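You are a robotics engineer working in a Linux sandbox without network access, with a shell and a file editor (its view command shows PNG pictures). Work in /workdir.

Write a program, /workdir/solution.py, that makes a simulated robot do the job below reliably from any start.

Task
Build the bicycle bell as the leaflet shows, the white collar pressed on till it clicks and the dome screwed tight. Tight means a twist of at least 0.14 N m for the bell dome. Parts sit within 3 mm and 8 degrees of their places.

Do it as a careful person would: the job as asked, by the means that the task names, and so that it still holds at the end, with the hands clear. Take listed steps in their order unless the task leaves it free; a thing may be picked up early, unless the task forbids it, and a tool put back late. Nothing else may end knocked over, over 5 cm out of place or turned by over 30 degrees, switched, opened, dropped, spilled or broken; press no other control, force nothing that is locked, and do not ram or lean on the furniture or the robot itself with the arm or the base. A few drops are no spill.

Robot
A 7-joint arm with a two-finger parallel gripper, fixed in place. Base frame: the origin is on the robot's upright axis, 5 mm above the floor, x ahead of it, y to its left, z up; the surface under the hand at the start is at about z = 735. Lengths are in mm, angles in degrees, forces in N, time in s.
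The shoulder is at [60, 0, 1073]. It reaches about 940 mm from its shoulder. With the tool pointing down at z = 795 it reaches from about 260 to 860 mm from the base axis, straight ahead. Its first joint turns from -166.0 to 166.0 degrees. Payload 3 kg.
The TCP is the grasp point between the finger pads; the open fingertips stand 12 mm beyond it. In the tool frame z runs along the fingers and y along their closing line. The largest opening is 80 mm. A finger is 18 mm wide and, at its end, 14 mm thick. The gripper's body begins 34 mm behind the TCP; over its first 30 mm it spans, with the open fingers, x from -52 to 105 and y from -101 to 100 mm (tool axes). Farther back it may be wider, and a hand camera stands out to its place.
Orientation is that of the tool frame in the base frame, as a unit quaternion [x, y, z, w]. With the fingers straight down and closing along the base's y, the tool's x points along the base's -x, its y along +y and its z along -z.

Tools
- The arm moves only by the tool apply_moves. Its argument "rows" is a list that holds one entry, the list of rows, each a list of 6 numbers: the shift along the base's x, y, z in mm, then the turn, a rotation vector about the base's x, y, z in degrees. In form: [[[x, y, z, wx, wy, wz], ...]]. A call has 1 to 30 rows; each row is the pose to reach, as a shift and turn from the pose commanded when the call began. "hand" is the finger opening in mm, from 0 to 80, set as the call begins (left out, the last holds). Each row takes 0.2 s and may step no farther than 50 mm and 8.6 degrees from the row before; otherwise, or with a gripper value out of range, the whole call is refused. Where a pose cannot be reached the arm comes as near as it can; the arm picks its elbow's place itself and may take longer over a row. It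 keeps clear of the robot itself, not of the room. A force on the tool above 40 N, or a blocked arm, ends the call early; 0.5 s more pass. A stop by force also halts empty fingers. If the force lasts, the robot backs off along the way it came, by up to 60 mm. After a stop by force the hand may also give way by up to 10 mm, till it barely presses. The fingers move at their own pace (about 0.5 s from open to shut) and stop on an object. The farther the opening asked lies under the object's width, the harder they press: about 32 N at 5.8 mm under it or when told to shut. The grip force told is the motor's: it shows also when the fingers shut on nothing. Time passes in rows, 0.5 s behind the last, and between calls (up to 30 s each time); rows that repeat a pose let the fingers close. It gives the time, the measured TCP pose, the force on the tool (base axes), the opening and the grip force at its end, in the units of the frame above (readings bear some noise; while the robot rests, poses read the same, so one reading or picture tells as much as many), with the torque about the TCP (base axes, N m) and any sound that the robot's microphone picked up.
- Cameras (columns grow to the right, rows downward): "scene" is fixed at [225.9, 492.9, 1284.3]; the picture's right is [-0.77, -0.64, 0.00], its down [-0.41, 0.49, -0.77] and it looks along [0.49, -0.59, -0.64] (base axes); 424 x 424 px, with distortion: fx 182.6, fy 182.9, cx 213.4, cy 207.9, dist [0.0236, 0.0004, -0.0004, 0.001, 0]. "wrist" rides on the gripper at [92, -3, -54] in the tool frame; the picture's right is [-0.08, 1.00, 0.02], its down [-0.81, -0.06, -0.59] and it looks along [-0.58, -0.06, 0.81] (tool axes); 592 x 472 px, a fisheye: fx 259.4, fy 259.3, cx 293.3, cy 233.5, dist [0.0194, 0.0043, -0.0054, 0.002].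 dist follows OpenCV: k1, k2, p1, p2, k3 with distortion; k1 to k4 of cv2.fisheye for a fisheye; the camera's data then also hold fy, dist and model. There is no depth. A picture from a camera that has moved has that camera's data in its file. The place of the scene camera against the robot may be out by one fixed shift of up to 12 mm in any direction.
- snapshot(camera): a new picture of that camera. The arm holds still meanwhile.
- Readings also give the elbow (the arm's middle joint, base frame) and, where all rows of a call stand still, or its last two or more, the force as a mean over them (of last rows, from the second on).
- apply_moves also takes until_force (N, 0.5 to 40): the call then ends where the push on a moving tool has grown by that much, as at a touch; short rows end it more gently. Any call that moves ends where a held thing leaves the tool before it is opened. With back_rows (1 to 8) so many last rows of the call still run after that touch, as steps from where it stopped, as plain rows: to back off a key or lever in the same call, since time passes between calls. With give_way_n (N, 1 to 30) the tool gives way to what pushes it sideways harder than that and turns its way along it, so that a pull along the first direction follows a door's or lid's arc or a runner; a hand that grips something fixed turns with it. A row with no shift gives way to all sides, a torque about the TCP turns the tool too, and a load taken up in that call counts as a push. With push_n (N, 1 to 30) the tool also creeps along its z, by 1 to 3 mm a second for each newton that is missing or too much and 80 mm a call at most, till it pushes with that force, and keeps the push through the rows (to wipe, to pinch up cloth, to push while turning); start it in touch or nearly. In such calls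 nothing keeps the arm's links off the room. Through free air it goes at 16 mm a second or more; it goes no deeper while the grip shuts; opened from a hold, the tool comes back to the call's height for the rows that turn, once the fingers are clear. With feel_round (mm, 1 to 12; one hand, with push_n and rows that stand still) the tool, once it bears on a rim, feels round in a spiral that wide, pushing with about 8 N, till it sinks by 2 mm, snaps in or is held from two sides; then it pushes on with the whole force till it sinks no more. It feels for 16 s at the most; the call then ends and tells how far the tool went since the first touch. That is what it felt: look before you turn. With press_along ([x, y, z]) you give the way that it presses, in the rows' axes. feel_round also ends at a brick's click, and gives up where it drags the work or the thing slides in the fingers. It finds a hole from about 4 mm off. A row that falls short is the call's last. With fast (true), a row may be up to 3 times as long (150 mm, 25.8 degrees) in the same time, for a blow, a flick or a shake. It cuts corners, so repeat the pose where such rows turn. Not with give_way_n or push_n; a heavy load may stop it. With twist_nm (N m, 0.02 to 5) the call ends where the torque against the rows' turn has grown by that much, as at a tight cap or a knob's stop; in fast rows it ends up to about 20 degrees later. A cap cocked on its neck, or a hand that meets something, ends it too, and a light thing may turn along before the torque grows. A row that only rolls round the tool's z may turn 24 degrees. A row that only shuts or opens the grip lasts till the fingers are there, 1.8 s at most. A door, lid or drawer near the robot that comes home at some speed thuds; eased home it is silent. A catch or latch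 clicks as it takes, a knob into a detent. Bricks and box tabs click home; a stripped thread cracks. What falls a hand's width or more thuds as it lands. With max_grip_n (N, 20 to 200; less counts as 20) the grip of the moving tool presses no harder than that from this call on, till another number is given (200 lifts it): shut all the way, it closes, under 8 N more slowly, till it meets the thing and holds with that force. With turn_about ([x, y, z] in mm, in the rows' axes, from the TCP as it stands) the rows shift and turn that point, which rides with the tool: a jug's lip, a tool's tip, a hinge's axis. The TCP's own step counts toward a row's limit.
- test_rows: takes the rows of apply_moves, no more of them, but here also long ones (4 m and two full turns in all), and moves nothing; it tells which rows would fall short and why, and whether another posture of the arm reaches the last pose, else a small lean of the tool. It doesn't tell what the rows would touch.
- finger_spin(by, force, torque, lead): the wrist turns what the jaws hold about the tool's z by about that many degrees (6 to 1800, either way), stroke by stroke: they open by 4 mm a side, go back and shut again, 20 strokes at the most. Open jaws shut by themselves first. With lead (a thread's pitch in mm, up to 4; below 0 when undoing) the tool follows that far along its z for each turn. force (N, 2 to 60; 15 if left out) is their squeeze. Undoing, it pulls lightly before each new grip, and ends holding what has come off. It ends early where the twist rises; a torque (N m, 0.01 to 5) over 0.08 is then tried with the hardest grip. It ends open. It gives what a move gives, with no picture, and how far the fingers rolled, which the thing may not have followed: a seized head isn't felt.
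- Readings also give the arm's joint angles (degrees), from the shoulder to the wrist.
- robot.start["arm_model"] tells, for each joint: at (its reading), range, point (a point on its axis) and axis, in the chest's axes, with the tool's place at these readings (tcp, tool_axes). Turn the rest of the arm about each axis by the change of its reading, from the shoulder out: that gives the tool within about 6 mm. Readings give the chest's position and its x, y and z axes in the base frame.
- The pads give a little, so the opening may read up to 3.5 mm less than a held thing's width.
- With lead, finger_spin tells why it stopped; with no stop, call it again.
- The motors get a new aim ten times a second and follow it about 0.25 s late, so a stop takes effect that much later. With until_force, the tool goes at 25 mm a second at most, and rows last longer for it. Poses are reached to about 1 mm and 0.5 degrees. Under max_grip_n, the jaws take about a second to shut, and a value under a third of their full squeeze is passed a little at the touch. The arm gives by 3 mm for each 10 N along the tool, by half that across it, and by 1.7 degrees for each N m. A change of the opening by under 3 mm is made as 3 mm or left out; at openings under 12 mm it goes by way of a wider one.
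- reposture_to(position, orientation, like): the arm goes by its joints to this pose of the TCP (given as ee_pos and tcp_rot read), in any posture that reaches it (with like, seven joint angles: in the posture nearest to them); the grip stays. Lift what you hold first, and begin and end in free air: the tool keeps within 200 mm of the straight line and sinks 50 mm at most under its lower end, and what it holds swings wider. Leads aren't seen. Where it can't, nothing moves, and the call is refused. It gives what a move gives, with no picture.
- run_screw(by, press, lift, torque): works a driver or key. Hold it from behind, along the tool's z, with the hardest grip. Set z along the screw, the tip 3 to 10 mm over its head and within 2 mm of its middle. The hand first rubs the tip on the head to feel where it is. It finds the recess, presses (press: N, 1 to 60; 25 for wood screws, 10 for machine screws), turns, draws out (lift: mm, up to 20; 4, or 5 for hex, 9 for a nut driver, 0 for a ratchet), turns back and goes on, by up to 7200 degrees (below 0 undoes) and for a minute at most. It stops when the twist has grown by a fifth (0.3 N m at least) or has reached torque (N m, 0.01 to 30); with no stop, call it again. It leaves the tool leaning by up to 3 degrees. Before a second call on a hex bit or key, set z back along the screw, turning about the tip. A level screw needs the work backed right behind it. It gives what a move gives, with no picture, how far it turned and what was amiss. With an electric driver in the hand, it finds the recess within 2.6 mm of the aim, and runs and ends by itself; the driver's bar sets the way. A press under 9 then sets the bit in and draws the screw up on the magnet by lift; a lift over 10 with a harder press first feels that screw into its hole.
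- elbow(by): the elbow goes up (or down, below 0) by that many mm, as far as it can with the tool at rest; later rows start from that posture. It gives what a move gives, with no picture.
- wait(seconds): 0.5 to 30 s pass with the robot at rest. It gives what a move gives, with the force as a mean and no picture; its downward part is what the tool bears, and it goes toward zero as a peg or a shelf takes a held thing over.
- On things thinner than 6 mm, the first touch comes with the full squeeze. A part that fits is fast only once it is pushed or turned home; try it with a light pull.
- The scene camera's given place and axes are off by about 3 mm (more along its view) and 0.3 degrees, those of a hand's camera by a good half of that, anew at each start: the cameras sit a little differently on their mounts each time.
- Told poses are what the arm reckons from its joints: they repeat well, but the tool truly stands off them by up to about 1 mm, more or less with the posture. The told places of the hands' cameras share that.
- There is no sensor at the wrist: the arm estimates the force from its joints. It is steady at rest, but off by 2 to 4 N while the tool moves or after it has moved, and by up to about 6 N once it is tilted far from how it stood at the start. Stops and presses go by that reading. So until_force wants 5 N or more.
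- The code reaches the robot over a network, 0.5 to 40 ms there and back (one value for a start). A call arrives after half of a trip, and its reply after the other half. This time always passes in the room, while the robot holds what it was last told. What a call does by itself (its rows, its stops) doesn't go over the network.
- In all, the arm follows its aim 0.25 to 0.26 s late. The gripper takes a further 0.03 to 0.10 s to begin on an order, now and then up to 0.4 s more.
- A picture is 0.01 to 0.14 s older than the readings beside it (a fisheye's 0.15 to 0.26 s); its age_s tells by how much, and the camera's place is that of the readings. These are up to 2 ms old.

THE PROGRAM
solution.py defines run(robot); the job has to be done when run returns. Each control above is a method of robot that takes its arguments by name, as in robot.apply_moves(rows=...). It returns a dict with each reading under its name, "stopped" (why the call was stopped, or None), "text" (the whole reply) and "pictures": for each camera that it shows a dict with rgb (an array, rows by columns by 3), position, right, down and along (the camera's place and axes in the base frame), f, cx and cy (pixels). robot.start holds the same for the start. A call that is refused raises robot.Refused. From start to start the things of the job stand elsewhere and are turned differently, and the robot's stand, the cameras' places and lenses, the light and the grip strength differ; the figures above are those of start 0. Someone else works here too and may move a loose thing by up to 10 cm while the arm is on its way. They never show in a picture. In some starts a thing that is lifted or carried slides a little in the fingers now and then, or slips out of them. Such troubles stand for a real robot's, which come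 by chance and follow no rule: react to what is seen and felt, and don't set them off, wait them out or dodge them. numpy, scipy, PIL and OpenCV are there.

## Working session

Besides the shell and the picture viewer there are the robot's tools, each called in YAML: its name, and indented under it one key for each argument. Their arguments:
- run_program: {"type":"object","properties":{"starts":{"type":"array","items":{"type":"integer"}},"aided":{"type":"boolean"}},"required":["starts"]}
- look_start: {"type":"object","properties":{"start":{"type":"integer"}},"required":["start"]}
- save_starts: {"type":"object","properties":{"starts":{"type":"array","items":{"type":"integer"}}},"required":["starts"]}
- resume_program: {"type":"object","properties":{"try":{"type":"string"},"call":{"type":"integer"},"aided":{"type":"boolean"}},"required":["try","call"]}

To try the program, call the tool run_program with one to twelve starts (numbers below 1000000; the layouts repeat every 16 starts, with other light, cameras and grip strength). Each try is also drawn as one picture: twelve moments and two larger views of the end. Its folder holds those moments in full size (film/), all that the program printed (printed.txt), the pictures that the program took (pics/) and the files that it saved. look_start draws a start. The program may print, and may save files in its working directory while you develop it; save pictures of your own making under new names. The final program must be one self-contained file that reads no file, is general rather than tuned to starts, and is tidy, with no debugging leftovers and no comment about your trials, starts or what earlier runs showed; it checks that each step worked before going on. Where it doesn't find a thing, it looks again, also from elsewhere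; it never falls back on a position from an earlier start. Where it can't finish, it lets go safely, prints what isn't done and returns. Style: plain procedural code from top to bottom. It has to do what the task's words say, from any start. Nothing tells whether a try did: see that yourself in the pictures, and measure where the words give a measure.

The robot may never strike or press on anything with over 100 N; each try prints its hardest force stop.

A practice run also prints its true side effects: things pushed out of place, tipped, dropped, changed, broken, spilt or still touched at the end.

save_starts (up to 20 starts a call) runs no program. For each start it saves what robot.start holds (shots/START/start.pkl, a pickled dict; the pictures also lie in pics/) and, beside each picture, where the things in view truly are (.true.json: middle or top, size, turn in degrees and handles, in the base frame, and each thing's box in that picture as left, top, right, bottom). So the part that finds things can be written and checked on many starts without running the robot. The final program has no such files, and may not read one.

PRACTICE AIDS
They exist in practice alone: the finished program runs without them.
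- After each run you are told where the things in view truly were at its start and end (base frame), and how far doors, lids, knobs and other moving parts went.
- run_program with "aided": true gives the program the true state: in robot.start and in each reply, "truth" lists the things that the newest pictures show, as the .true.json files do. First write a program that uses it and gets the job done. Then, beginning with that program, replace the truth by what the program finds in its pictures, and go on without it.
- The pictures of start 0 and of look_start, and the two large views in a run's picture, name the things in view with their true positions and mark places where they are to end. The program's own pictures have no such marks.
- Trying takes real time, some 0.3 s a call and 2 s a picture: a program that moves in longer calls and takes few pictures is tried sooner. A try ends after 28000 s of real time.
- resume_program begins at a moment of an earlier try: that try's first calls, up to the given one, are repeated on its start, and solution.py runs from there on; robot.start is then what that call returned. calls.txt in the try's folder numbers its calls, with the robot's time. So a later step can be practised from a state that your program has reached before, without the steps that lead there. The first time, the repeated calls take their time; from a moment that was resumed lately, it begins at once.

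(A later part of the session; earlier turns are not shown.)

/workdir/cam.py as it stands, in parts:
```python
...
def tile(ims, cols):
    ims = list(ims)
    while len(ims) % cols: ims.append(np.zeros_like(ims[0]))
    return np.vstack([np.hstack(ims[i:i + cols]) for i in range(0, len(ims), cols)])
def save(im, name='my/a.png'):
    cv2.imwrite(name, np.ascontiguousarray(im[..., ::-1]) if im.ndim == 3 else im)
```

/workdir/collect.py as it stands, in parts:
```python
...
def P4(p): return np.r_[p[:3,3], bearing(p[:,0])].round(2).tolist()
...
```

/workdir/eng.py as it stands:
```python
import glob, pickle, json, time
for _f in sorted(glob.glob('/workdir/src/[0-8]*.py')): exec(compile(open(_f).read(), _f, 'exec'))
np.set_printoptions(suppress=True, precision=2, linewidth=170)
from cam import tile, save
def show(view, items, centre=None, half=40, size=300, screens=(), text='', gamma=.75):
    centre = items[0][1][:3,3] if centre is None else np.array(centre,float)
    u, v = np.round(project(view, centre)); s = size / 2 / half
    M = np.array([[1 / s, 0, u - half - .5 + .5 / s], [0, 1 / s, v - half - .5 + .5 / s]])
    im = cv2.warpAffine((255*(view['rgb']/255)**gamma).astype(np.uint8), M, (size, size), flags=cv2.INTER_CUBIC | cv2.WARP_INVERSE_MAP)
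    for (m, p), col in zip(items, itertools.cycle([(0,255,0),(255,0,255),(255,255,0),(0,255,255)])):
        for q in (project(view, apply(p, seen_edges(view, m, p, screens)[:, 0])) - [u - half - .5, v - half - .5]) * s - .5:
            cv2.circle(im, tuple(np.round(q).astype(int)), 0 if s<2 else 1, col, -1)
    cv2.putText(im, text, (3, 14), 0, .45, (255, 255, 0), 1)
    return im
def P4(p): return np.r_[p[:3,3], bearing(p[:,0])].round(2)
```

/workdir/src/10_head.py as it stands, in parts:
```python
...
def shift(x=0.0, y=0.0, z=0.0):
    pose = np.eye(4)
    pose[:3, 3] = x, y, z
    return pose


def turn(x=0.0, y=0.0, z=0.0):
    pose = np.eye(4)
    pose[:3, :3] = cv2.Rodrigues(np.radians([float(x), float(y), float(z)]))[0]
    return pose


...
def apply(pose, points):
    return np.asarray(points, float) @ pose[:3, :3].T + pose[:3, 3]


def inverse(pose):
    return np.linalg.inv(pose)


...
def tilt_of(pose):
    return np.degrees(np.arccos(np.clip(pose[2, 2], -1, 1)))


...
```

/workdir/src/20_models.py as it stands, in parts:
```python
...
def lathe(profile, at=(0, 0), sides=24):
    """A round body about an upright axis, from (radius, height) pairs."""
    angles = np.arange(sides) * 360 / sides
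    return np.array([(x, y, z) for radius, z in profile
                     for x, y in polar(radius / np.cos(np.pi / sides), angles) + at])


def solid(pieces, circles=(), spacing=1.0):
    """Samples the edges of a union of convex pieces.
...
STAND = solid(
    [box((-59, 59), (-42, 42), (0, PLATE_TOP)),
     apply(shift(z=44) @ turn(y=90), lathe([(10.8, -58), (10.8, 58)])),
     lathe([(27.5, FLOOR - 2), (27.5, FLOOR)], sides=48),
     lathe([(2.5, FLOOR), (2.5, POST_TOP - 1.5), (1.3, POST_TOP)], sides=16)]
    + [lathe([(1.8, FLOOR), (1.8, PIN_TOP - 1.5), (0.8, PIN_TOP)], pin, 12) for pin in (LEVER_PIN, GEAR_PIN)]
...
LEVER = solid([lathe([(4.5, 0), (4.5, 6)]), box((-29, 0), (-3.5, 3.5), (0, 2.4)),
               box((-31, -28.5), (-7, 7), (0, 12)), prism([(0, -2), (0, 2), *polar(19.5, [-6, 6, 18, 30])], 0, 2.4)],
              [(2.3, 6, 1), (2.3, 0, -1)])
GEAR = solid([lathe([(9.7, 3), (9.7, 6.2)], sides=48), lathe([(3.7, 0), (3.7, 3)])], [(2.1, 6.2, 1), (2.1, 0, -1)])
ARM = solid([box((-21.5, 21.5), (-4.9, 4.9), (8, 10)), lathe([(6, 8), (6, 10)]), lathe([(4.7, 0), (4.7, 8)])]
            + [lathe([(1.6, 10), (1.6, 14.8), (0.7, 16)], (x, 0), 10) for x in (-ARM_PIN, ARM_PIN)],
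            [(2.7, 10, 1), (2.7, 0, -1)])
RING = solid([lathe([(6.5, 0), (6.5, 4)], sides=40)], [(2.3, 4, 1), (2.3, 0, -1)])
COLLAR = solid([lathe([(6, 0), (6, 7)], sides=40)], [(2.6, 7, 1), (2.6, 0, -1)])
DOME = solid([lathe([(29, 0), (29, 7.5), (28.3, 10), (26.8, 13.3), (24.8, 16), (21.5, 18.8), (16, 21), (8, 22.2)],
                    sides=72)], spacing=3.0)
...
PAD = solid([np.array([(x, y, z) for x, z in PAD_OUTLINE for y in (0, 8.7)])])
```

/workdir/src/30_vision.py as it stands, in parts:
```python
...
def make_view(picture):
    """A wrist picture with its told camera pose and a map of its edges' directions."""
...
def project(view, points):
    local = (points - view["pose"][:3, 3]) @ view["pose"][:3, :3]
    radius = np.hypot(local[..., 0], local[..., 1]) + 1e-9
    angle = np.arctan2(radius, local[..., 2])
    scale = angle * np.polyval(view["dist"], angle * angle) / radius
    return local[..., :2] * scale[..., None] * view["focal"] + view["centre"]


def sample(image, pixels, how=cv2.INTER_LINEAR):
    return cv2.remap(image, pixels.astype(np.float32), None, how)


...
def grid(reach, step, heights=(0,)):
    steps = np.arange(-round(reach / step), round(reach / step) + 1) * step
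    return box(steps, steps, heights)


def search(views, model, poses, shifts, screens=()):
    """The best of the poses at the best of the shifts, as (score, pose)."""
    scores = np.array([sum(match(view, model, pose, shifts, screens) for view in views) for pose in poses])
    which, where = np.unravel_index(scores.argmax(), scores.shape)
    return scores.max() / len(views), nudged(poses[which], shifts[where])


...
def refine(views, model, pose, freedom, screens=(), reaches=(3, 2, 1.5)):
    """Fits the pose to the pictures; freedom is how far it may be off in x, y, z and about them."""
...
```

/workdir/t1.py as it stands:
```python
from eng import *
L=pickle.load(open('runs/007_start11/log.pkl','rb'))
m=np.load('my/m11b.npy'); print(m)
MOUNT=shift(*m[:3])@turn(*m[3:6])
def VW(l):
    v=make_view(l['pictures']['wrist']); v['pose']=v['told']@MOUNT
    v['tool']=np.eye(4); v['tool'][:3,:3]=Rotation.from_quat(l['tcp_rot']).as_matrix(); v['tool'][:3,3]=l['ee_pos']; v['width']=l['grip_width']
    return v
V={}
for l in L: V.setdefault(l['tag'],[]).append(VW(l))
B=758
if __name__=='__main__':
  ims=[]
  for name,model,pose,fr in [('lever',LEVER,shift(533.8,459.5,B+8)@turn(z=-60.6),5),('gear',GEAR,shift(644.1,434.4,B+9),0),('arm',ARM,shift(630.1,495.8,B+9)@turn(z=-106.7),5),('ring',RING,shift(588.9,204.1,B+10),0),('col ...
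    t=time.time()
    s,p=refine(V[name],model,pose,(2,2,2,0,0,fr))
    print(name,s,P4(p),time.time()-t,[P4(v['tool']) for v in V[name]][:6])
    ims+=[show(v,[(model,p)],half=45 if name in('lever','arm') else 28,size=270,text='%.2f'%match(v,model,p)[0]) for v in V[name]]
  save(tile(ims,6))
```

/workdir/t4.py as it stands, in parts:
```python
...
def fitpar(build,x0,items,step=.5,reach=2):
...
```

run_program:
  starts: [7,12]
  aided: true

```text
start 7: the program ran to its end; ended at 97 s after 61 calls; force stops 0; side effects: none; picture: runs/016_start7/film.png
truly, at the start (base frame, mm): thumb lever middle [715.0, 302.0, 773.0], turned -140.0 degrees; striker arm middle [817.0, 299.0, 776.0], turned 80.0 degrees; bell dome middle [740.0, -68.0, 770.0], turned -165.0 degrees; folded blue t-shirt middle [637.0, -322.0, 799.0], turned -95.0 degrees; folded blue t-shirt middle [639.0, -321.0, 778.0], turned -94.0 degrees; folded blue t-shirt middle [641.0, -329.0, 757.0], turned -97.0 degrees
truly, at the end (base frame, mm): thumb lever middle [715.0, 302.0, 773.0], turned -140.0 degrees; gear wheel middle [811.0, 237.0, 771.0], turned -105.0 degrees; striker arm middle [817.0, 299.0, 776.0], turned 80.0 degrees; striker ring middle [687.0, 35.0, 771.0], turned -111.0 degrees; striker ring middle [682.0, -20.0, 771.0], turned 85.0 degrees; bell dome middle [740.0, -68.0, 770.0], turned -165.0 degrees; bell stand middle [762.0, 136.0, 802.0], turned -95.0 degrees; bell kit board middle [752.0, 137.0, 771.0], turned -95.0 degrees; bell leaflet middle [985.0, 115.0, 880.0], turned -95.0 degrees
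board [752.63, 135.47, 754.61, -95.39] stand [763.0, 134.65, 754.69, -95.77]
stand [761.84, 135.84, 758.93, -95.51] [ 0.27  1.55 -3.7   0.33  0.1   0.03]
[(12.6, 2.2), (12.6, 4.5), (12.6, 6.7), (12.6, 8.8)]

start 12: the program ran to its end; ended at 97 s after 60 calls; force stops 0; side effects: none; picture: runs/016_start12/film.png
truly, at the start (base frame, mm): thumb lever middle [705.0, 260.0, 774.0], turned -64.0 degrees; gear wheel middle [790.0, 196.0, 772.0], turned -99.0 degrees; striker arm middle [802.0, 258.0, 777.0], turned -64.0 degrees; striker ring middle [644.0, 10.0, 772.0], turned 78.0 degrees; striker ring middle [632.0, -45.0, 772.0], turned -113.0 degrees; bell dome middle [751.0, -137.0, 772.0], turned -165.0 degrees; bell stand middle [729.0, 102.0, 804.0], turned -102.0 degrees; bell kit board middle [719.0, 104.0, 772.0], turned -102.0 degrees
truly, at the end (base frame, mm): thumb lever middle [705.0, 260.0, 774.0], turned -64.0 degrees; striker arm middle [802.0, 258.0, 777.0], turned -64.0 degrees; striker ring middle [644.0, 10.0, 772.0], turned 78.0 degrees; striker ring middle [632.0, -45.0, 772.0], turned -113.0 degrees; retaining collar middle [748.0, -4.0, 774.0], turned -12.0 degrees; bell dome middle [751.0, -137.0, 772.0], turned -165.0 degrees; bell stand middle [729.0, 102.0, 804.0], turned -102.0 degrees; bell kit board middle [719.0, 104.0, 772.0], turned -102.0 degrees; bell leaflet middle [949.0, 56.0, 881.0], turned -102.0 degrees
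board [717.4, 103.22, 757.43, -101.78] stand [727.94, 101.77, 757.96, -101.96]
stand [728.89, 101.54, 760.93, -101.67] [-1.65  1.98 -0.62 -0.02  0.43 -0.05]
[(11.9, 2.7), (11.9, 3.8), (11.9, 6.1), (11.9, 8.3)]
```

run_program:
  starts: [0,1,2,3,4,5,6,8,9,10,13,14]
  aided: true

```text
start 0: the program ran to its end; ended at 100 s after 63 calls; force stops 0; side effects: none; picture: runs/017_start0/film.png
truly, at the start (base frame, mm): thumb lever middle [710.0, 251.0, 761.0], turned -147.0 degrees; bell dome middle [766.0, -138.0, 758.0], turned -72.0 degrees
truly, at the end (base frame, mm): thumb lever middle [710.0, 251.0, 761.0], turned -147.0 degrees; gear wheel middle [799.0, 174.0, 759.0], turned 67.0 degrees; striker arm middle [812.0, 236.0, 764.0], turned -24.0 degrees; striker ring middle [652.0, -11.0, 759.0], turned 85.0 degrees; striker ring middle [640.0, -66.0, 759.0], turned 95.0 degrees; retaining collar middle [756.0, -26.0, 761.0], turned -12.0 degrees; bell dome middle [766.0, -138.0, 758.0], turned -72.0 degrees; bell stand middle [738.0, 80.0, 791.0], turned -102.0 degrees; bell kit board middle [728.0, 82.0, 759.0], turned -102.0 degrees; bell leaflet middle [957.0, 33.0, 868.0], turned -102.0 degrees
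board [729.74, 80.05, 744.11, -101.98] stand [740.18, 77.63, 743.22, -102.15]
stand [738.28, 78.37, 747.96, -102.19] [ 1.07  1.72 -3.12  0.49 -0.16  0.07]
[(12.5, 2.2), (12.5, 4.2), (12.5, 6.3), (12.5, 8.1)]

start 1: the program ran to its end; ended at 104 s after 66 calls; force stops 0; side effects: none; picture: runs/017_start1/film.png
truly, at the start (base frame, mm): thumb lever middle [575.0, 387.0, 761.0], turned 171.0 degrees; gear wheel middle [692.0, 403.0, 759.0], turned -40.0 degrees; striker arm middle [650.0, 450.0, 764.0], turned 146.0 degrees; bell dome middle [840.0, 155.0, 758.0], turned 160.0 degrees
truly, at the end (base frame, mm): thumb lever middle [575.0, 387.0, 761.0], turned 171.0 degrees; gear wheel middle [692.0, 403.0, 759.0], turned -40.0 degrees; striker arm middle [650.0, 450.0, 764.0], turned 146.0 degrees; striker ring middle [752.0, 174.0, 759.0], turned -31.0 degrees; striker ring middle [789.0, 132.0, 759.0], turned -57.0 degrees; bell dome middle [840.0, 155.0, 758.0], turned 160.0 degrees; bell stand middle [731.0, 297.0, 790.0], turned -49.0 degrees; bell kit board middle [723.0, 291.0, 758.0], turned -49.0 degrees; bell leaflet middle [896.0, 456.0, 867.0], turned -48.0 degrees
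board [719.23, 288.85, 749.47, -47.86] stand [732.14, 295.55, 744.99, -48.81]
stand [731.29, 297.07, 747.03, -49.09] [ 1.1   1.05  0.02 -0.17  0.06  0.09]
[(12.1, 2.6), (12.0, 4.6), (12.0, 6.8), (11.9, 9.0)]

start 2: the program ran to its end; ended at 98 s after 62 calls; force stops 0; side effects: none; picture: runs/017_start2/film.png
truly, at the start (base frame, mm): thumb lever middle [597.0, 533.0, 756.0], turned 2.0 degrees; gear wheel middle [709.0, 478.0, 754.0], turned 81.0 degrees; striker arm middle [701.0, 540.0, 759.0], turned 116.0 degrees; striker ring middle [634.0, 253.0, 754.0], turned -92.0 degrees; bell dome middle [696.0, 191.0, 753.0], turned 152.0 degrees; bell stand middle [684.0, 368.0, 785.0], turned -82.0 degrees; bell kit board middle [674.0, 367.0, 754.0], turned -82.0 degrees
truly, at the end (base frame, mm): thumb lever middle [597.0, 533.0, 756.0], turned 2.0 degrees; gear wheel middle [709.0, 478.0, 754.0], turned 81.0 degrees; striker arm middle [701.0, 540.0, 759.0], turned 116.0 degrees; striker ring middle [634.0, 253.0, 754.0], turned -92.0 degrees; striker ring middle [642.0, 198.0, 754.0], turned 96.0 degrees; retaining collar middle [737.0, 275.0, 756.0], turned 8.0 degrees; bell dome middle [696.0, 191.0, 753.0], turned 152.0 degrees; bell stand middle [684.0, 368.0, 785.0], turned -82.0 degrees; bell kit board middle [674.0, 367.0, 754.0], turned -82.0 degrees; bell leaflet middle [907.0, 399.0, 863.0], turned -82.0 degrees
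board [672.37, 368.6, 740.94, -82.11] stand [683.0, 369.54, 741.36, -82.37]
stand [684.46, 368.51, 742.62, -82.27] [-1.02  1.43  0.56  0.07 -0.04  0.09]
[(12.3, 4.4), (12.3, 4.9), (12.3, 6.2), (12.3, 9.3)]

start 3: the program ran to its end; ended at 99 s after 62 calls; force stops 0; side effects: none; picture: runs/017_start3/film.png
truly, at the start (base frame, mm): thumb lever middle [564.0, 549.0, 764.0], turned -128.0 degrees; gear wheel middle [673.0, 505.0, 762.0], turned -85.0 degrees; striker arm middle [665.0, 567.0, 767.0], turned 156.0 degrees; bell dome middle [654.0, 207.0, 761.0], turned 152.0 degrees
truly, at the end (base frame, mm): thumb lever middle [564.0, 549.0, 764.0], turned -128.0 degrees; gear wheel middle [673.0, 505.0, 762.0], turned -85.0 degrees; striker arm middle [665.0, 567.0, 767.0], turned 156.0 degrees; striker ring middle [594.0, 282.0, 762.0], turned 91.0 degrees; striker ring middle [600.0, 226.0, 762.0], turned 100.0 degrees; bell dome middle [654.0, 207.0, 761.0], turned 152.0 degrees; bell stand middle [645.0, 396.0, 793.0], turned -83.0 degrees; bell kit board middle [635.0, 395.0, 761.0], turned -83.0 degrees; bell leaflet middle [873.0, 423.0, 870.0], turned -82.0 degrees
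board [637.2, 392.78, 747.61, -83.2] stand [648.11, 394.03, 747.28, -83.6]
stand [645.33, 395.38, 749.27, -83.37] [ 1.38 -1.14 -1.58  0.1  -0.01  0.01]
[(12.6, 2.1), (12.6, 3.6), (12.6, 5.8), (12.5, 8.3)]

start 4: the program ran to its end; ended at 94 s after 60 calls; force stops 0; side effects: none; picture: runs/017_start4/film.png
truly, at the start (base frame, mm): thumb lever middle [640.0, 322.0, 772.0], turned 19.0 degrees; gear wheel middle [746.0, 255.0, 770.0], turned -102.0 degrees; striker arm middle [749.0, 318.0, 775.0], turned 129.0 degrees; striker ring middle [632.0, 48.0, 770.0], turned 115.0 degrees; striker ring middle [630.0, -8.0, 770.0], turned -91.0 degrees; retaining collar middle [737.0, 51.0, 771.0], turned -3.0 degrees; bell dome middle [739.0, -23.0, 769.0], turned 51.0 degrees; folded blue t-shirt middle [600.0, -311.0, 798.0], turned -92.0 degrees; folded blue t-shirt middle [601.0, -310.0, 776.0], turned -91.0 degrees; folded blue t-shirt middle [605.0, -318.0, 756.0], turned -94.0 degrees; bell stand middle [702.0, 152.0, 801.0], turned -93.0 degrees; bell kit board middle [692.0, 153.0, 769.0], turned -93.0 degrees
truly, at the end (base frame, mm): thumb lever middle [640.0, 322.0, 772.0], turned 19.0 degrees; gear wheel middle [746.0, 255.0, 770.0], turned -102.0 degrees; striker arm middle [749.0, 318.0, 775.0], turned 129.0 degrees; striker ring middle [632.0, 48.0, 770.0], turned 115.0 degrees; striker ring middle [630.0, -8.0, 770.0], turned -91.0 degrees; bell dome middle [739.0, -23.0, 769.0], turned 51.0 degrees; bell stand middle [702.0, 152.0, 801.0], turned -93.0 degrees; bell kit board middle [692.0, 153.0, 769.0], turned -93.0 degrees; bell leaflet middle [933.0, 190.0, 878.0], turned -93.0 degrees
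board [692.23, 152.37, 756.63, -92.55] stand [702.56, 152.25, 756.69, -92.7]
stand [701.87, 152.36, 757.68, -92.78] [-0.53  0.22 -0.48  0.2   0.04  0.19]
[(12.4, 3.1), (12.4, 3.6), (12.4, 6.4), (12.4, 8.8)]

start 5: the program ran to its end; ended at 96 s after 61 calls; force stops 0; side effects: none; picture: runs/017_start5/film.png
truly, at the start (base frame, mm): thumb lever middle [425.0, 595.0, 760.0], turned -90.0 degrees; gear wheel middle [538.0, 627.0, 758.0], turned -31.0 degrees; striker arm middle [493.0, 672.0, 763.0], turned 163.0 degrees; bell dome middle [697.0, 421.0, 757.0], turned -159.0 degrees
truly, at the end (base frame, mm): thumb lever middle [425.0, 595.0, 760.0], turned -90.0 degrees; gear wheel middle [538.0, 627.0, 758.0], turned -31.0 degrees; striker arm middle [493.0, 672.0, 763.0], turned 163.0 degrees; striker ring middle [611.0, 403.0, 758.0], turned 137.0 degrees; striker ring middle [651.0, 363.0, 758.0], turned -50.0 degrees; bell dome middle [697.0, 421.0, 757.0], turned -159.0 degrees; bell stand middle [583.0, 524.0, 789.0], turned -45.0 degrees; bell kit board middle [576.0, 517.0, 758.0], turned -45.0 degrees; bell leaflet middle [743.0, 682.0, 866.0], turned -45.0 degrees; cassette kit board middle [293.0, 583.0, 488.0], turned -45.0 degrees
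board [574.91, 516.25, 749.46, -45.75] stand [583.41, 523.17, 749.49, -46.08]
stand [582.81, 524.2, 746.3, -45.59] [ 0.73 -1.87  4.33 -0.16  0.15 -0.3 ]
[(11.9, 2.7), (11.9, 5.1), (11.9, 5.3), (11.8, 7.4)]

start 6: the program ran to its end; ended at 99 s after 63 calls; force stops 0; side effects: none; picture: runs/017_start6/film.png
truly, at the start (base frame, mm): thumb lever middle [574.0, 458.0, 762.0], turned 116.0 degrees; gear wheel middle [704.0, 436.0, 760.0], turned 103.0 degrees; striker arm middle [692.0, 497.0, 765.0], turned -178.0 degrees; striker ring middle [644.0, 207.0, 760.0], turned 90.0 degrees; striker ring middle [655.0, 152.0, 760.0], turned 83.0 degrees; retaining collar middle [745.0, 235.0, 762.0], turned 12.0 degrees; bell dome middle [805.0, 139.0, 759.0], turned -148.0 degrees; folded blue t-shirt middle [701.0, -149.0, 788.0], turned -78.0 degrees; folded blue t-shirt middle [702.0, -148.0, 767.0], turned -77.0 degrees; folded blue t-shirt middle [707.0, -155.0, 746.0], turned -80.0 degrees
truly, at the end (base frame, mm): thumb lever middle [574.0, 458.0, 762.0], turned 116.0 degrees; gear wheel middle [704.0, 436.0, 760.0], turned 103.0 degrees; striker arm middle [692.0, 497.0, 765.0], turned -178.0 degrees; striker ring middle [644.0, 207.0, 760.0], turned 90.0 degrees; striker ring middle [655.0, 152.0, 760.0], turned 83.0 degrees; bell dome middle [805.0, 139.0, 759.0], turned -148.0 degrees; bell stand middle [686.0, 325.0, 792.0], turned -78.0 degrees; bell kit board middle [676.0, 323.0, 760.0], turned -78.0 degrees; bell leaflet middle [901.0, 413.0, 869.0], turned -79.0 degrees
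board [678.48, 323.62, 745.41, -78.49] stand [689.13, 325.36, 744.78, -78.92]
stand [686.3, 324.93, 748.03, -78.47] [ 0.69  0.19 -2.74  0.43 -0.08 -0.03]
[(12.5, 3.2), (12.5, 5.6), (12.5, 5.7), (12.5, 7.8)]

start 8: the program ran to its end; ended at 95 s after 61 calls; force stops 0; side effects: none; picture: runs/017_start8/film.png
truly, at the start (base frame, mm): thumb lever middle [425.0, 560.0, 761.0], turned 39.0 degrees; gear wheel middle [537.0, 580.0, 759.0], turned -49.0 degrees; striker arm middle [493.0, 626.0, 764.0], turned 54.0 degrees; bell dome middle [695.0, 348.0, 758.0], turned -15.0 degrees; bell stand middle [581.0, 477.0, 791.0], turned -46.0 degrees; bell kit board middle [574.0, 470.0, 759.0], turned -46.0 degrees
truly, at the end (base frame, mm): thumb lever middle [425.0, 560.0, 761.0], turned 39.0 degrees; gear wheel middle [537.0, 580.0, 759.0], turned -49.0 degrees; striker arm middle [493.0, 626.0, 764.0], turned 54.0 degrees; striker ring middle [608.0, 355.0, 759.0], turned -33.0 degrees; striker ring middle [647.0, 314.0, 759.0], turned -48.0 degrees; retaining collar middle [679.0, 432.0, 761.0], turned 44.0 degrees; bell dome middle [695.0, 348.0, 758.0], turned -15.0 degrees; bell stand middle [581.0, 477.0, 791.0], turned -46.0 degrees; bell kit board middle [574.0, 470.0, 759.0], turned -46.0 degrees; bell leaflet middle [780.0, 603.0, 868.0], turned -47.0 degrees; cassette kit board middle [292.0, 539.0, 489.0], turned -46.0 degrees
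board [573.08, 470.91, 746.49, -46.12] stand [581.3, 477.33, 746.95, -46.5]
stand [580.56, 477.52, 748.29, -46.08] [ 0.81  0.56 -0.45  0.22 -0.04 -0.14]
[(12.1, 2.9), (12.1, 5.9), (12.1, 5.8), (12.1, 8.0)]

start 9: the program ran to its end; ended at 101 s after 64 calls; force stops 0; side effects: none; picture: runs/017_start9/film.png
truly, at the start (base frame, mm): thumb lever middle [336.0, 609.0, 775.0], turned -87.0 degrees; gear wheel middle [446.0, 647.0, 773.0], turned 152.0 degrees; striker arm middle [399.0, 689.0, 778.0], turned -152.0 degrees; striker ring middle [533.0, 427.0, 773.0], turned -37.0 degrees; striker ring middle [575.0, 389.0, 773.0], turned -43.0 degrees; retaining collar middle [598.0, 510.0, 774.0], turned 48.0 degrees; bell dome middle [624.0, 411.0, 772.0], turned 141.0 degrees; folded blue t-shirt middle [790.0, 174.0, 801.0], turned -42.0 degrees; folded blue t-shirt middle [790.0, 175.0, 779.0], turned -41.0 degrees; folded blue t-shirt middle [798.0, 173.0, 759.0], turned -43.0 degrees
truly, at the end (base frame, mm): thumb lever middle [336.0, 609.0, 775.0], turned -87.0 degrees; gear wheel middle [446.0, 647.0, 773.0], turned 152.0 degrees; striker arm middle [399.0, 689.0, 778.0], turned -152.0 degrees; striker ring middle [533.0, 427.0, 773.0], turned -37.0 degrees; striker ring middle [575.0, 389.0, 773.0], turned -43.0 degrees; retaining collar middle [598.0, 510.0, 774.0], turned 48.0 degrees; bell dome middle [624.0, 411.0, 772.0], turned 141.0 degrees; bell stand middle [497.0, 547.0, 804.0], turned -42.0 degrees; bell kit board middle [491.0, 539.0, 772.0], turned -42.0 degrees; bell leaflet middle [639.0, 727.0, 881.0], turned -42.0 degrees
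board [490.92, 541.84, 756.22, -42.08] stand [498.12, 549.97, 755.66, -42.44]
stand [497.24, 547.22, 760.79, -42.12] [-1.99  0.67 -4.94  0.23  0.11 -0.01]
[(12.3, 2.7), (12.3, 2.8), (12.3, 5.3), (12.3, 7.5)]

start 10: the program ran to its end; ended at 99 s after 62 calls; force stops 0; side effects: none; picture: runs/017_start10/film.png
truly, at the start (base frame, mm): thumb lever middle [732.0, 195.0, 776.0], turned 85.0 degrees; striker arm middle [827.0, 201.0, 779.0], turned 27.0 degrees; bell dome middle [767.0, -113.0, 773.0], turned 138.0 degrees
truly, at the end (base frame, mm): thumb lever middle [732.0, 195.0, 776.0], turned 85.0 degrees; gear wheel middle [813.0, 140.0, 774.0], turned 66.0 degrees; striker arm middle [827.0, 201.0, 779.0], turned 27.0 degrees; striker ring middle [664.0, -44.0, 774.0], turned -119.0 degrees; striker ring middle [652.0, -99.0, 774.0], turned -83.0 degrees; bell dome middle [767.0, -113.0, 773.0], turned 138.0 degrees; bell stand middle [751.0, 46.0, 805.0], turned -103.0 degrees; bell kit board middle [741.0, 48.0, 773.0], turned -103.0 degrees; bell leaflet middle [970.0, -3.0, 882.0], turned -103.0 degrees
board [739.99, 47.76, 761.7, -102.72] stand [750.45, 46.02, 762.59, -102.96]
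stand [750.92, 45.61, 761.4, -102.64] [-1.2  -0.74  2.12 -0.07  0.27  0.02]
[(12.3, 1.3), (12.3, 3.0), (12.3, 5.2), (12.3, 7.4)]

start 13: the program ran to its end; ended at 97 s after 62 calls; force stops 0; side effects: none; picture: runs/017_start13/film.png
truly, at the start (base frame, mm): thumb lever middle [651.0, 317.0, 764.0], turned -77.0 degrees; gear wheel middle [745.0, 265.0, 762.0], turned -108.0 degrees; striker arm middle [747.0, 328.0, 767.0], turned -57.0 degrees; bell dome middle [758.0, 4.0, 761.0], turned 96.0 degrees; folded blue t-shirt middle [606.0, -303.0, 790.0], turned -92.0 degrees; folded blue t-shirt middle [608.0, -303.0, 769.0], turned -91.0 degrees; folded blue t-shirt middle [611.0, -310.0, 748.0], turned -93.0 degrees
truly, at the end (base frame, mm): thumb lever middle [651.0, 317.0, 764.0], turned -77.0 degrees; gear wheel middle [745.0, 265.0, 762.0], turned -108.0 degrees; striker arm middle [747.0, 328.0, 767.0], turned -57.0 degrees; striker ring middle [633.0, 56.0, 762.0], turned -76.0 degrees; striker ring middle [632.0, 1.0, 762.0], turned -89.0 degrees; retaining collar middle [739.0, 60.0, 763.0], turned -2.0 degrees; bell dome middle [758.0, 4.0, 761.0], turned 96.0 degrees; bell stand middle [702.0, 161.0, 793.0], turned -92.0 degrees; bell kit board middle [692.0, 162.0, 762.0], turned -92.0 degrees; bell leaflet middle [930.0, 145.0, 871.0], turned -91.0 degrees
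board [691.78, 163.82, 752.26, -91.72] stand [702.11, 163.32, 752.29, -91.89]
stand [702.17, 161.56, 749.93, -91.87] [-1.69 -1.    3.23  0.07  0.05  0.04]
[(12.5, 1.8), (12.4, 4.1), (12.4, 6.2), (12.4, 7.8)]

start 14: the program ran to its end; ended at 97 s after 61 calls; force stops 0; side effects: none; picture: runs/017_start14/film.png
truly, at the start (base frame, mm): thumb lever middle [584.0, 485.0, 761.0], turned 79.0 degrees; gear wheel middle [702.0, 451.0, 759.0], turned -89.0 degrees; striker arm middle [694.0, 513.0, 764.0], turned -6.0 degrees; bell dome middle [751.0, 195.0, 758.0], turned -81.0 degrees; bell stand middle [675.0, 342.0, 790.0], turned -83.0 degrees; bell kit board middle [665.0, 340.0, 759.0], turned -83.0 degrees
truly, at the end (base frame, mm): thumb lever middle [584.0, 485.0, 761.0], turned 79.0 degrees; gear wheel middle [702.0, 451.0, 759.0], turned -89.0 degrees; striker arm middle [694.0, 513.0, 764.0], turned -6.0 degrees; striker ring middle [624.0, 227.0, 759.0], turned 115.0 degrees; striker ring middle [631.0, 172.0, 759.0], turned -89.0 degrees; retaining collar middle [727.0, 247.0, 761.0], turned 7.0 degrees; bell dome middle [751.0, 195.0, 758.0], turned -81.0 degrees; bell stand middle [675.0, 342.0, 790.0], turned -83.0 degrees; bell kit board middle [665.0, 340.0, 759.0], turned -83.0 degrees; bell leaflet middle [898.0, 370.0, 868.0], turned -83.0 degrees
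board [665.08, 337.45, 745.13, -82.82] stand [676.01, 339.0, 744.88, -83.19]
stand [674.97, 341.48, 747.51, -82.96] [ 2.06  1.04 -0.8   0.14  0.05  0.08]
[(12.1, 3.9), (12.1, 3.8), (12.1, 6.0), (12.1, 8.1)]
```

```bash
cd /workdir
cat > data.py <<'E'
from eng import *
def VW(l,mount):
    v=make_view(l['pictures']['wrist']); v['pose']=v['told']@mount
    v['tool']=np.eye(4); v['tool'][:3,:3]=Rotation.from_quat(l['tcp_rot']).as_matrix(); v['tool'][:3,3]=l['ee_pos']; v['width']=l['grip_width']
    v['pads']=[v['tool']@turn(z=s)@shift(y=v['width']/2) for s in (0,180)]; v['truth']=l.get('truth'); v['tag']=l['tag']
    return v
def load(f,tags=None):
    o=pickle.load(open(f,'rb')); V={}
    for l in o['log']:
        if tags is None or l['tag'] in tags: V.setdefault(l['tag'],[]).append(VW(l,o['mount']))
    o['V']=V; o['board']=o['stand']@shift(y=-10); o['T']={t['name']:t for l in o['log'] for t in (l['truth'] or [])}; o['n']=int(f.split('start')[1].split('/')[0]); return o
FILES=sorted(glob.glob('runs/01[67]_start*/log.pkl'),key=lambda f:int(f.split('start')[1].split('/')[0]))
def top(v,board,h=0,xs=(-260,260),ys=(-150,150),res=1.):
    X,Y=np.meshgrid(np.arange(*xs,res),np.arange(ys[1],ys[0],-res))
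    return np.clip(sample(v['rgb'],project(v,apply(board,np.dstack([X,Y,0*X+h]))),cv2.INTER_CUBIC),0,255).astype(np.uint8)
E
python3 - <<'E'
from data import *
ims=[];d=[]
for f in FILES:
    o=load(f,['survey','dome','lever']); im=top(o['V']['survey'][-1],o['board']); cv2.putText(im,str(o['n']),(5,20),0,.7,(255,0,0),2); ims.append(im)
save(tile(ims[:14],3))
E
```

```text
(no output)
```

View /workdir/my/a.png

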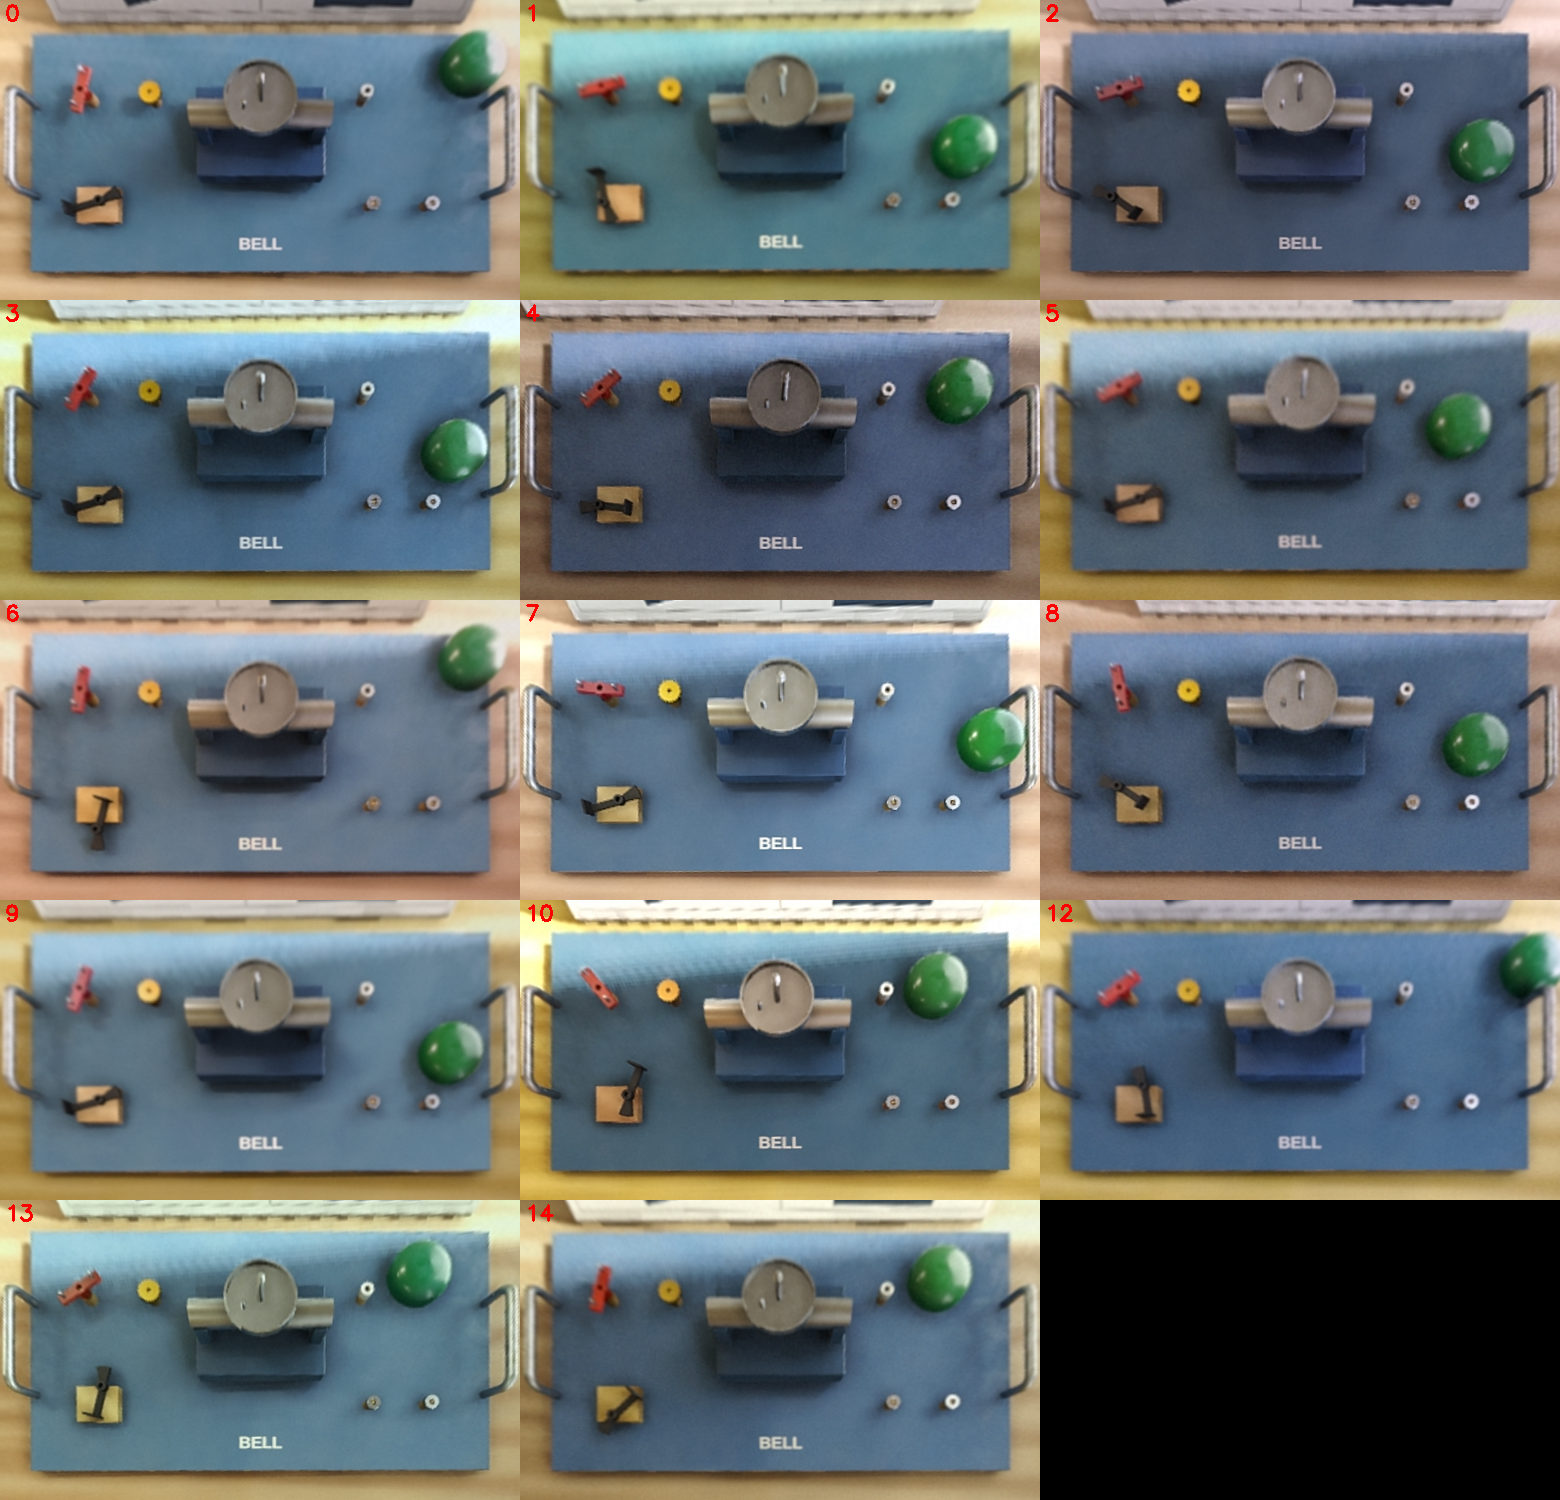

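```bash
cd /workdir && python3 - <<'E'
from data import *
from t4 import fitpar
ims=[];l=[];items=[]
HANDLE=lambda x: solid([apply(shift(x[0],0,x[1])@turn(x=90),lathe([(x[2],-36),(x[2],36)],sides=12))]+[lathe([(x[2],0),(x[2],20)],(x[0],s*x[3]),12) for s in (-1,1)],spacing=2)
for f in FILES:
    o=load(f,['dome','lever','side']); B=o['board']
    if o['n'] in (0,3,6,7,12):
        v=o['V']['dome'][0]; c=o['T']['bell dome']['centre']
        s,p=refine([v,o['V']['side'][1]],DOME,shift(c[0],c[1],B[2,3]),(2,2,2,0,0,0),reaches=(5,3,2)); print(o['n'],'dome',round(s,2),P4(inverse(B)@p))
        ims.append(show(v,[(DOME,p)],half=110,size=320,text=str(o['n'])))
        items+=[(v,B,()),(o['V']['side'][1],B,())]
    if o['n'] in (1,2,4,6,10):
        v=o['V']['lever'][0]; t=o['T']['thumb lever']; g=shift(*t['centre'][:2],B[2,3]+8)@turn(z=t['yaw']+61)@shift(6)
        s,p=search([v],LEVER,[g],grid(8,.7)); s,p=refine([v,o['V']['side'][0]],LEVER,p,(2,2,2,3,3,3)); print(o['n'],'lever',round(s,2),P4(inverse(B)@p),tilt_of(p).round(1))
        l.append(show(v,[(LEVER,p)],half=70,size=320,text=str(o['n'])))
print(fitpar(HANDLE,[220,30,5,50],items))
save(tile(ims+l,5))
E
```

```text
[  0.07   2.39  -1.95  -0.11  -0.05  -0.11 689.82 234.33 775.22 601.41 149.69 771.78 628.61 322.88 824.38  27.47]
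0 dome 0.59 [206.26  83.01  -1.17 102.19]
1 lever 0.67 [-170.26  -55.84    6.49  -79.28] 1.0
2 lever 0.64 [-180.93  -47.74    3.95  144.78] 2.3
3 dome 0.72 [188.91  -3.22   0.07  83.37]
4 lever 0.65 [-173.9   -56.84    6.7   173.07] 2.4
6 dome 0.69 [206.18  89.29  -1.54  78.47]
6 lever 0.62 [-156.11  -80.51    8.02 -103.9 ] 4.5
7 dome 0.69 [205.45   8.23  -0.11  95.51]
10 lever 0.68 [-145.51  -48.41    9.04 -110.19] 4.6
12 dome 0.62 [227.86  79.57  -1.75 101.67]
(array([222.5 ,  31.5 ,   3.25,  45.12]), np.float32(-4.7474966))
```

View /workdir/my/a.png

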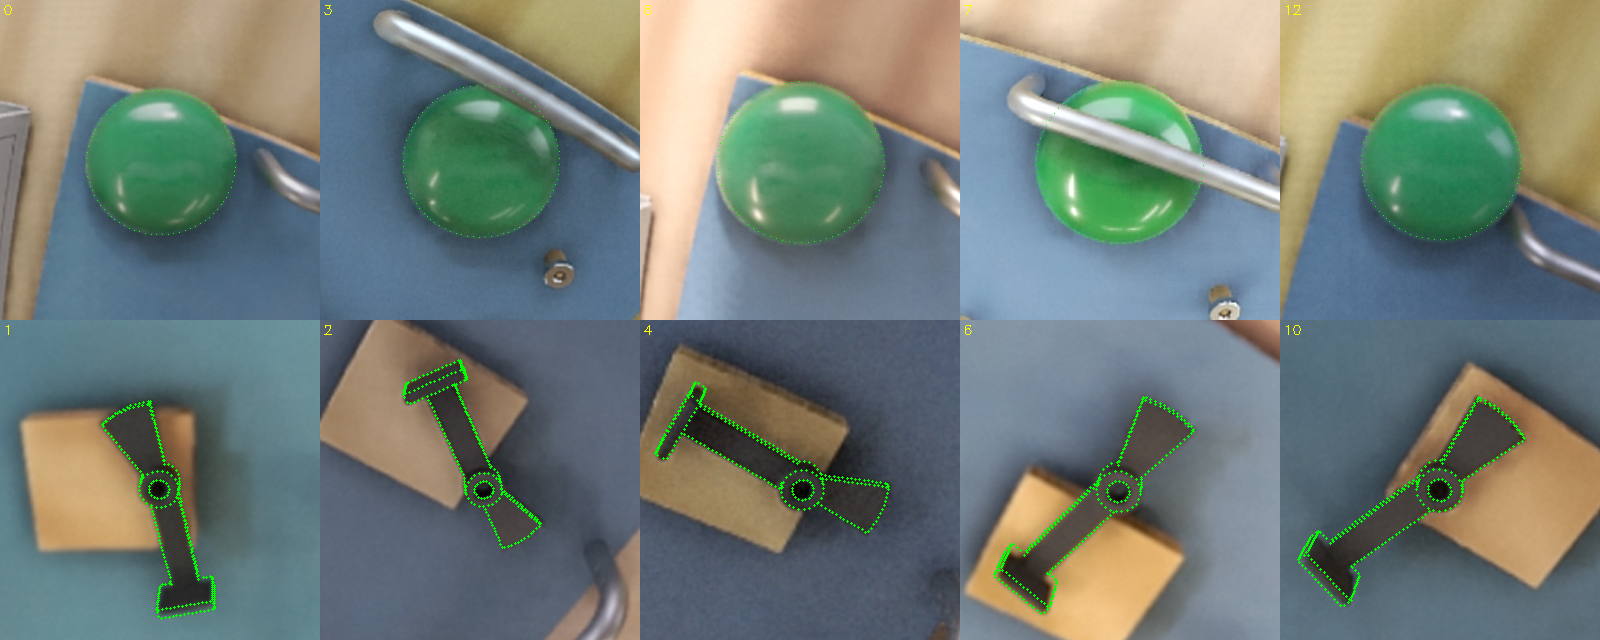

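```bash
cd /workdir && cat > t5.py <<'E'
from data import *
R={}
for f in FILES:
    o=load(f); B=o['board']; V=o['V']; row=[]
    for n,m,p,side in [('gear',GEAR,(-105,50,9.1),0),('arm',ARM,(-168,50,9.1),0),('ring',RING,(108,-54,10.1),1),('ring',RING,(164,-54,10.1),1),('collar',COLLAR,(100,50,10.1),1)]:
        g=B@shift(*p)
        if n=='arm': g=shift(*g[:3,3])@turn(z=o['T']['striker arm']['yaw'])
        for k,v in enumerate([V[n][0],V['side'][side],V['survey'][-1]]):
            s,q=search([v],m,[g],grid(4,.4)); s,q=refine([v],m,q,(1,1,0,0,0,3*(n=='arm')))
            R.setdefault((n,p[0],k),[]).append([*(P4(inverse(B)@q)[:2]),s])
    for k,v in enumerate(V['cal']+V['survey'][-1:]):
        s,q=refine([v],STAND,o['stand'],(1,1,0,0,0,1)); R.setdefault(('stand',k),[]).append([*P4(inverse(o['stand'])@q)[[0,1,3]],s])
        s,q=refine([v],STAND,o['stand'],(1,1,1,0,0,1)); R.setdefault(('standz',k),[]).append([*P4(inverse(o['stand'])@q)[:3],s])
    for k,v in enumerate(V['cal']):
      for j in (0,1):
        s,q=refine([v],PAD,v['pads'][j],(1,1,0,0,0,0)); R.setdefault(('pad',j),[]).append([*P4(inverse(v['pads'][j])@q)[:2],s])
for k,r in R.items(): r=np.array(r); print(k,'mean',r.mean(0),'sd',r.std(0),'min',r.min(0),'max',r.max(0))
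E
python3 t5.py
```

```text
('gear', -105, 0) mean [-105.09   49.84    0.73] sd [0.2  0.17 0.08] min [-105.62   49.56    0.53] max [-104.85   50.13    0.83]
('gear', -105, 1) mean [-105.09   49.08    0.76] sd [0.28 0.59 0.05] min [-105.72   48.18    0.65] max [-104.67   50.37    0.86]
('gear', -105, 2) mean [-104.96   49.3     0.86] sd [0.41 0.66 0.02] min [-105.69   48.04    0.82] max [-104.36   50.6     0.9 ]
('arm', -168, 0) mean [-167.86   49.83    0.75] sd [0.28 0.24 0.02] min [-168.55   49.31    0.72] max [-167.38   50.21    0.78]
('arm', -168, 1) mean [-167.81   48.68    0.55] sd [0.35 0.31 0.04] min [-168.57   48.16    0.46] max [-167.3    49.28    0.6 ]
('arm', -168, 2) mean [-167.5    48.8     0.48] sd [0.59 0.61 0.03] min [-168.6    47.82    0.43] max [-166.42   49.93    0.54]
('ring', 108, 0) mean [107.54 -54.89   0.7 ] sd [0.2  0.42 0.07] min [107.19 -55.52   0.58] max [107.9  -53.95   0.79]
('ring', 108, 1) mean [107.5  -54.88   0.71] sd [0.35 0.47 0.08] min [106.89 -55.59   0.57] max [108.03 -53.98   0.86]
('ring', 108, 2) mean [107.3  -55.45   0.65] sd [0.57 0.62 0.09] min [106.05 -56.27   0.45] max [108.1  -54.38   0.8 ]
('ring', 164, 0) mean [163.26 -54.98   0.66] sd [0.3  0.34 0.07] min [162.69 -55.49   0.52] max [163.7  -54.34   0.77]
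('ring', 164, 1) mean [163.36 -55.09   0.62] sd [0.33 0.51 0.09] min [162.91 -55.99   0.51] max [164.03 -54.2    0.81]
('ring', 164, 2) mean [163.02 -55.28   0.78] sd [0.57 0.74 0.07] min [162.25 -56.45   0.66] max [163.83 -53.76   0.87]
('collar', 100, 0) mean [100.    50.24   0.9 ] sd [0.27 0.25 0.03] min [99.47 49.9   0.83] max [100.37  50.66   0.94]
('collar', 100, 1) mean [100.36  49.76   0.81] sd [0.31 0.54 0.07] min [99.81 48.73  0.62] max [100.96  50.75   0.91]
('collar', 100, 2) mean [100.06  49.25   0.7 ] sd [0.38 0.85 0.09] min [99.36 47.7   0.53] max [100.56  50.88   0.85]
('stand', 0) mean [ 0.02  0.11 -0.06  0.55] sd [0.11 0.1  0.1  0.03] min [-0.17 -0.02 -0.19  0.48] max [0.21 0.29 0.18 0.61]
('standz', 0) mean [-0.01  0.33 -0.5   0.57] sd [0.12 0.21 0.29 0.03] min [-0.19  0.11 -1.16  0.51] max [ 0.2   0.85 -0.13  0.61]
('stand', 1) mean [-0.01 -0.03 -0.02  0.58] sd [0.13 0.05 0.07 0.06] min [-0.21 -0.13 -0.19  0.51] max [0.16 0.05 0.11 0.71]
('standz', 1) mean [-0.04 -0.03  0.11  0.58] sd [0.11 0.05 0.17 0.07] min [-0.31 -0.15 -0.21  0.51] max [0.12 0.05 0.33 0.71]
('stand', 2) mean [-0.   -0.04  0.04  0.6 ] sd [0.11 0.08 0.06 0.04] min [-0.18 -0.23 -0.06  0.53] max [0.24 0.07 0.16 0.65]
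('standz', 2) mean [ 0.04 -0.05  0.13  0.61] sd [0.17 0.09 0.29 0.03] min [-0.21 -0.24 -0.36  0.55] max [0.42 0.05 0.72 0.65]
('stand', 3) mean [-0.09 -0.    0.07  0.51] sd [0.13 0.1  0.08 0.05] min [-0.43 -0.12 -0.05  0.41] max [0.09 0.23 0.23 0.63]
('standz', 3) mean [-0.12 -0.03 -0.07  0.51] sd [0.14 0.11 0.17 0.05] min [-0.39 -0.15 -0.41  0.41] max [0.07 0.2  0.14 0.63]
('stand', 4) mean [ 0.1  -0.44 -0.18  0.55] sd [0.22 0.49 0.16 0.04] min [-0.31 -1.25 -0.39  0.47] max [0.39 0.46 0.09 0.61]
('standz', 4) mean [ 0.05  0.07 -0.96  0.55] sd [0.21 0.46 0.48 0.04] min [-0.33 -0.44 -1.9   0.47] max [ 0.38  1.18 -0.29  0.61]
('pad', 0) mean [-0.01  0.09  0.63] sd [0.3  0.2  0.09] min [-0.82 -0.43  0.44] max [0.67 0.54 0.74]
('pad', 1) mean [-0.01  0.07  0.6 ] sd [0.33 0.19 0.06] min [-0.6  -0.49  0.48] max [0.69 0.57 0.73]
```

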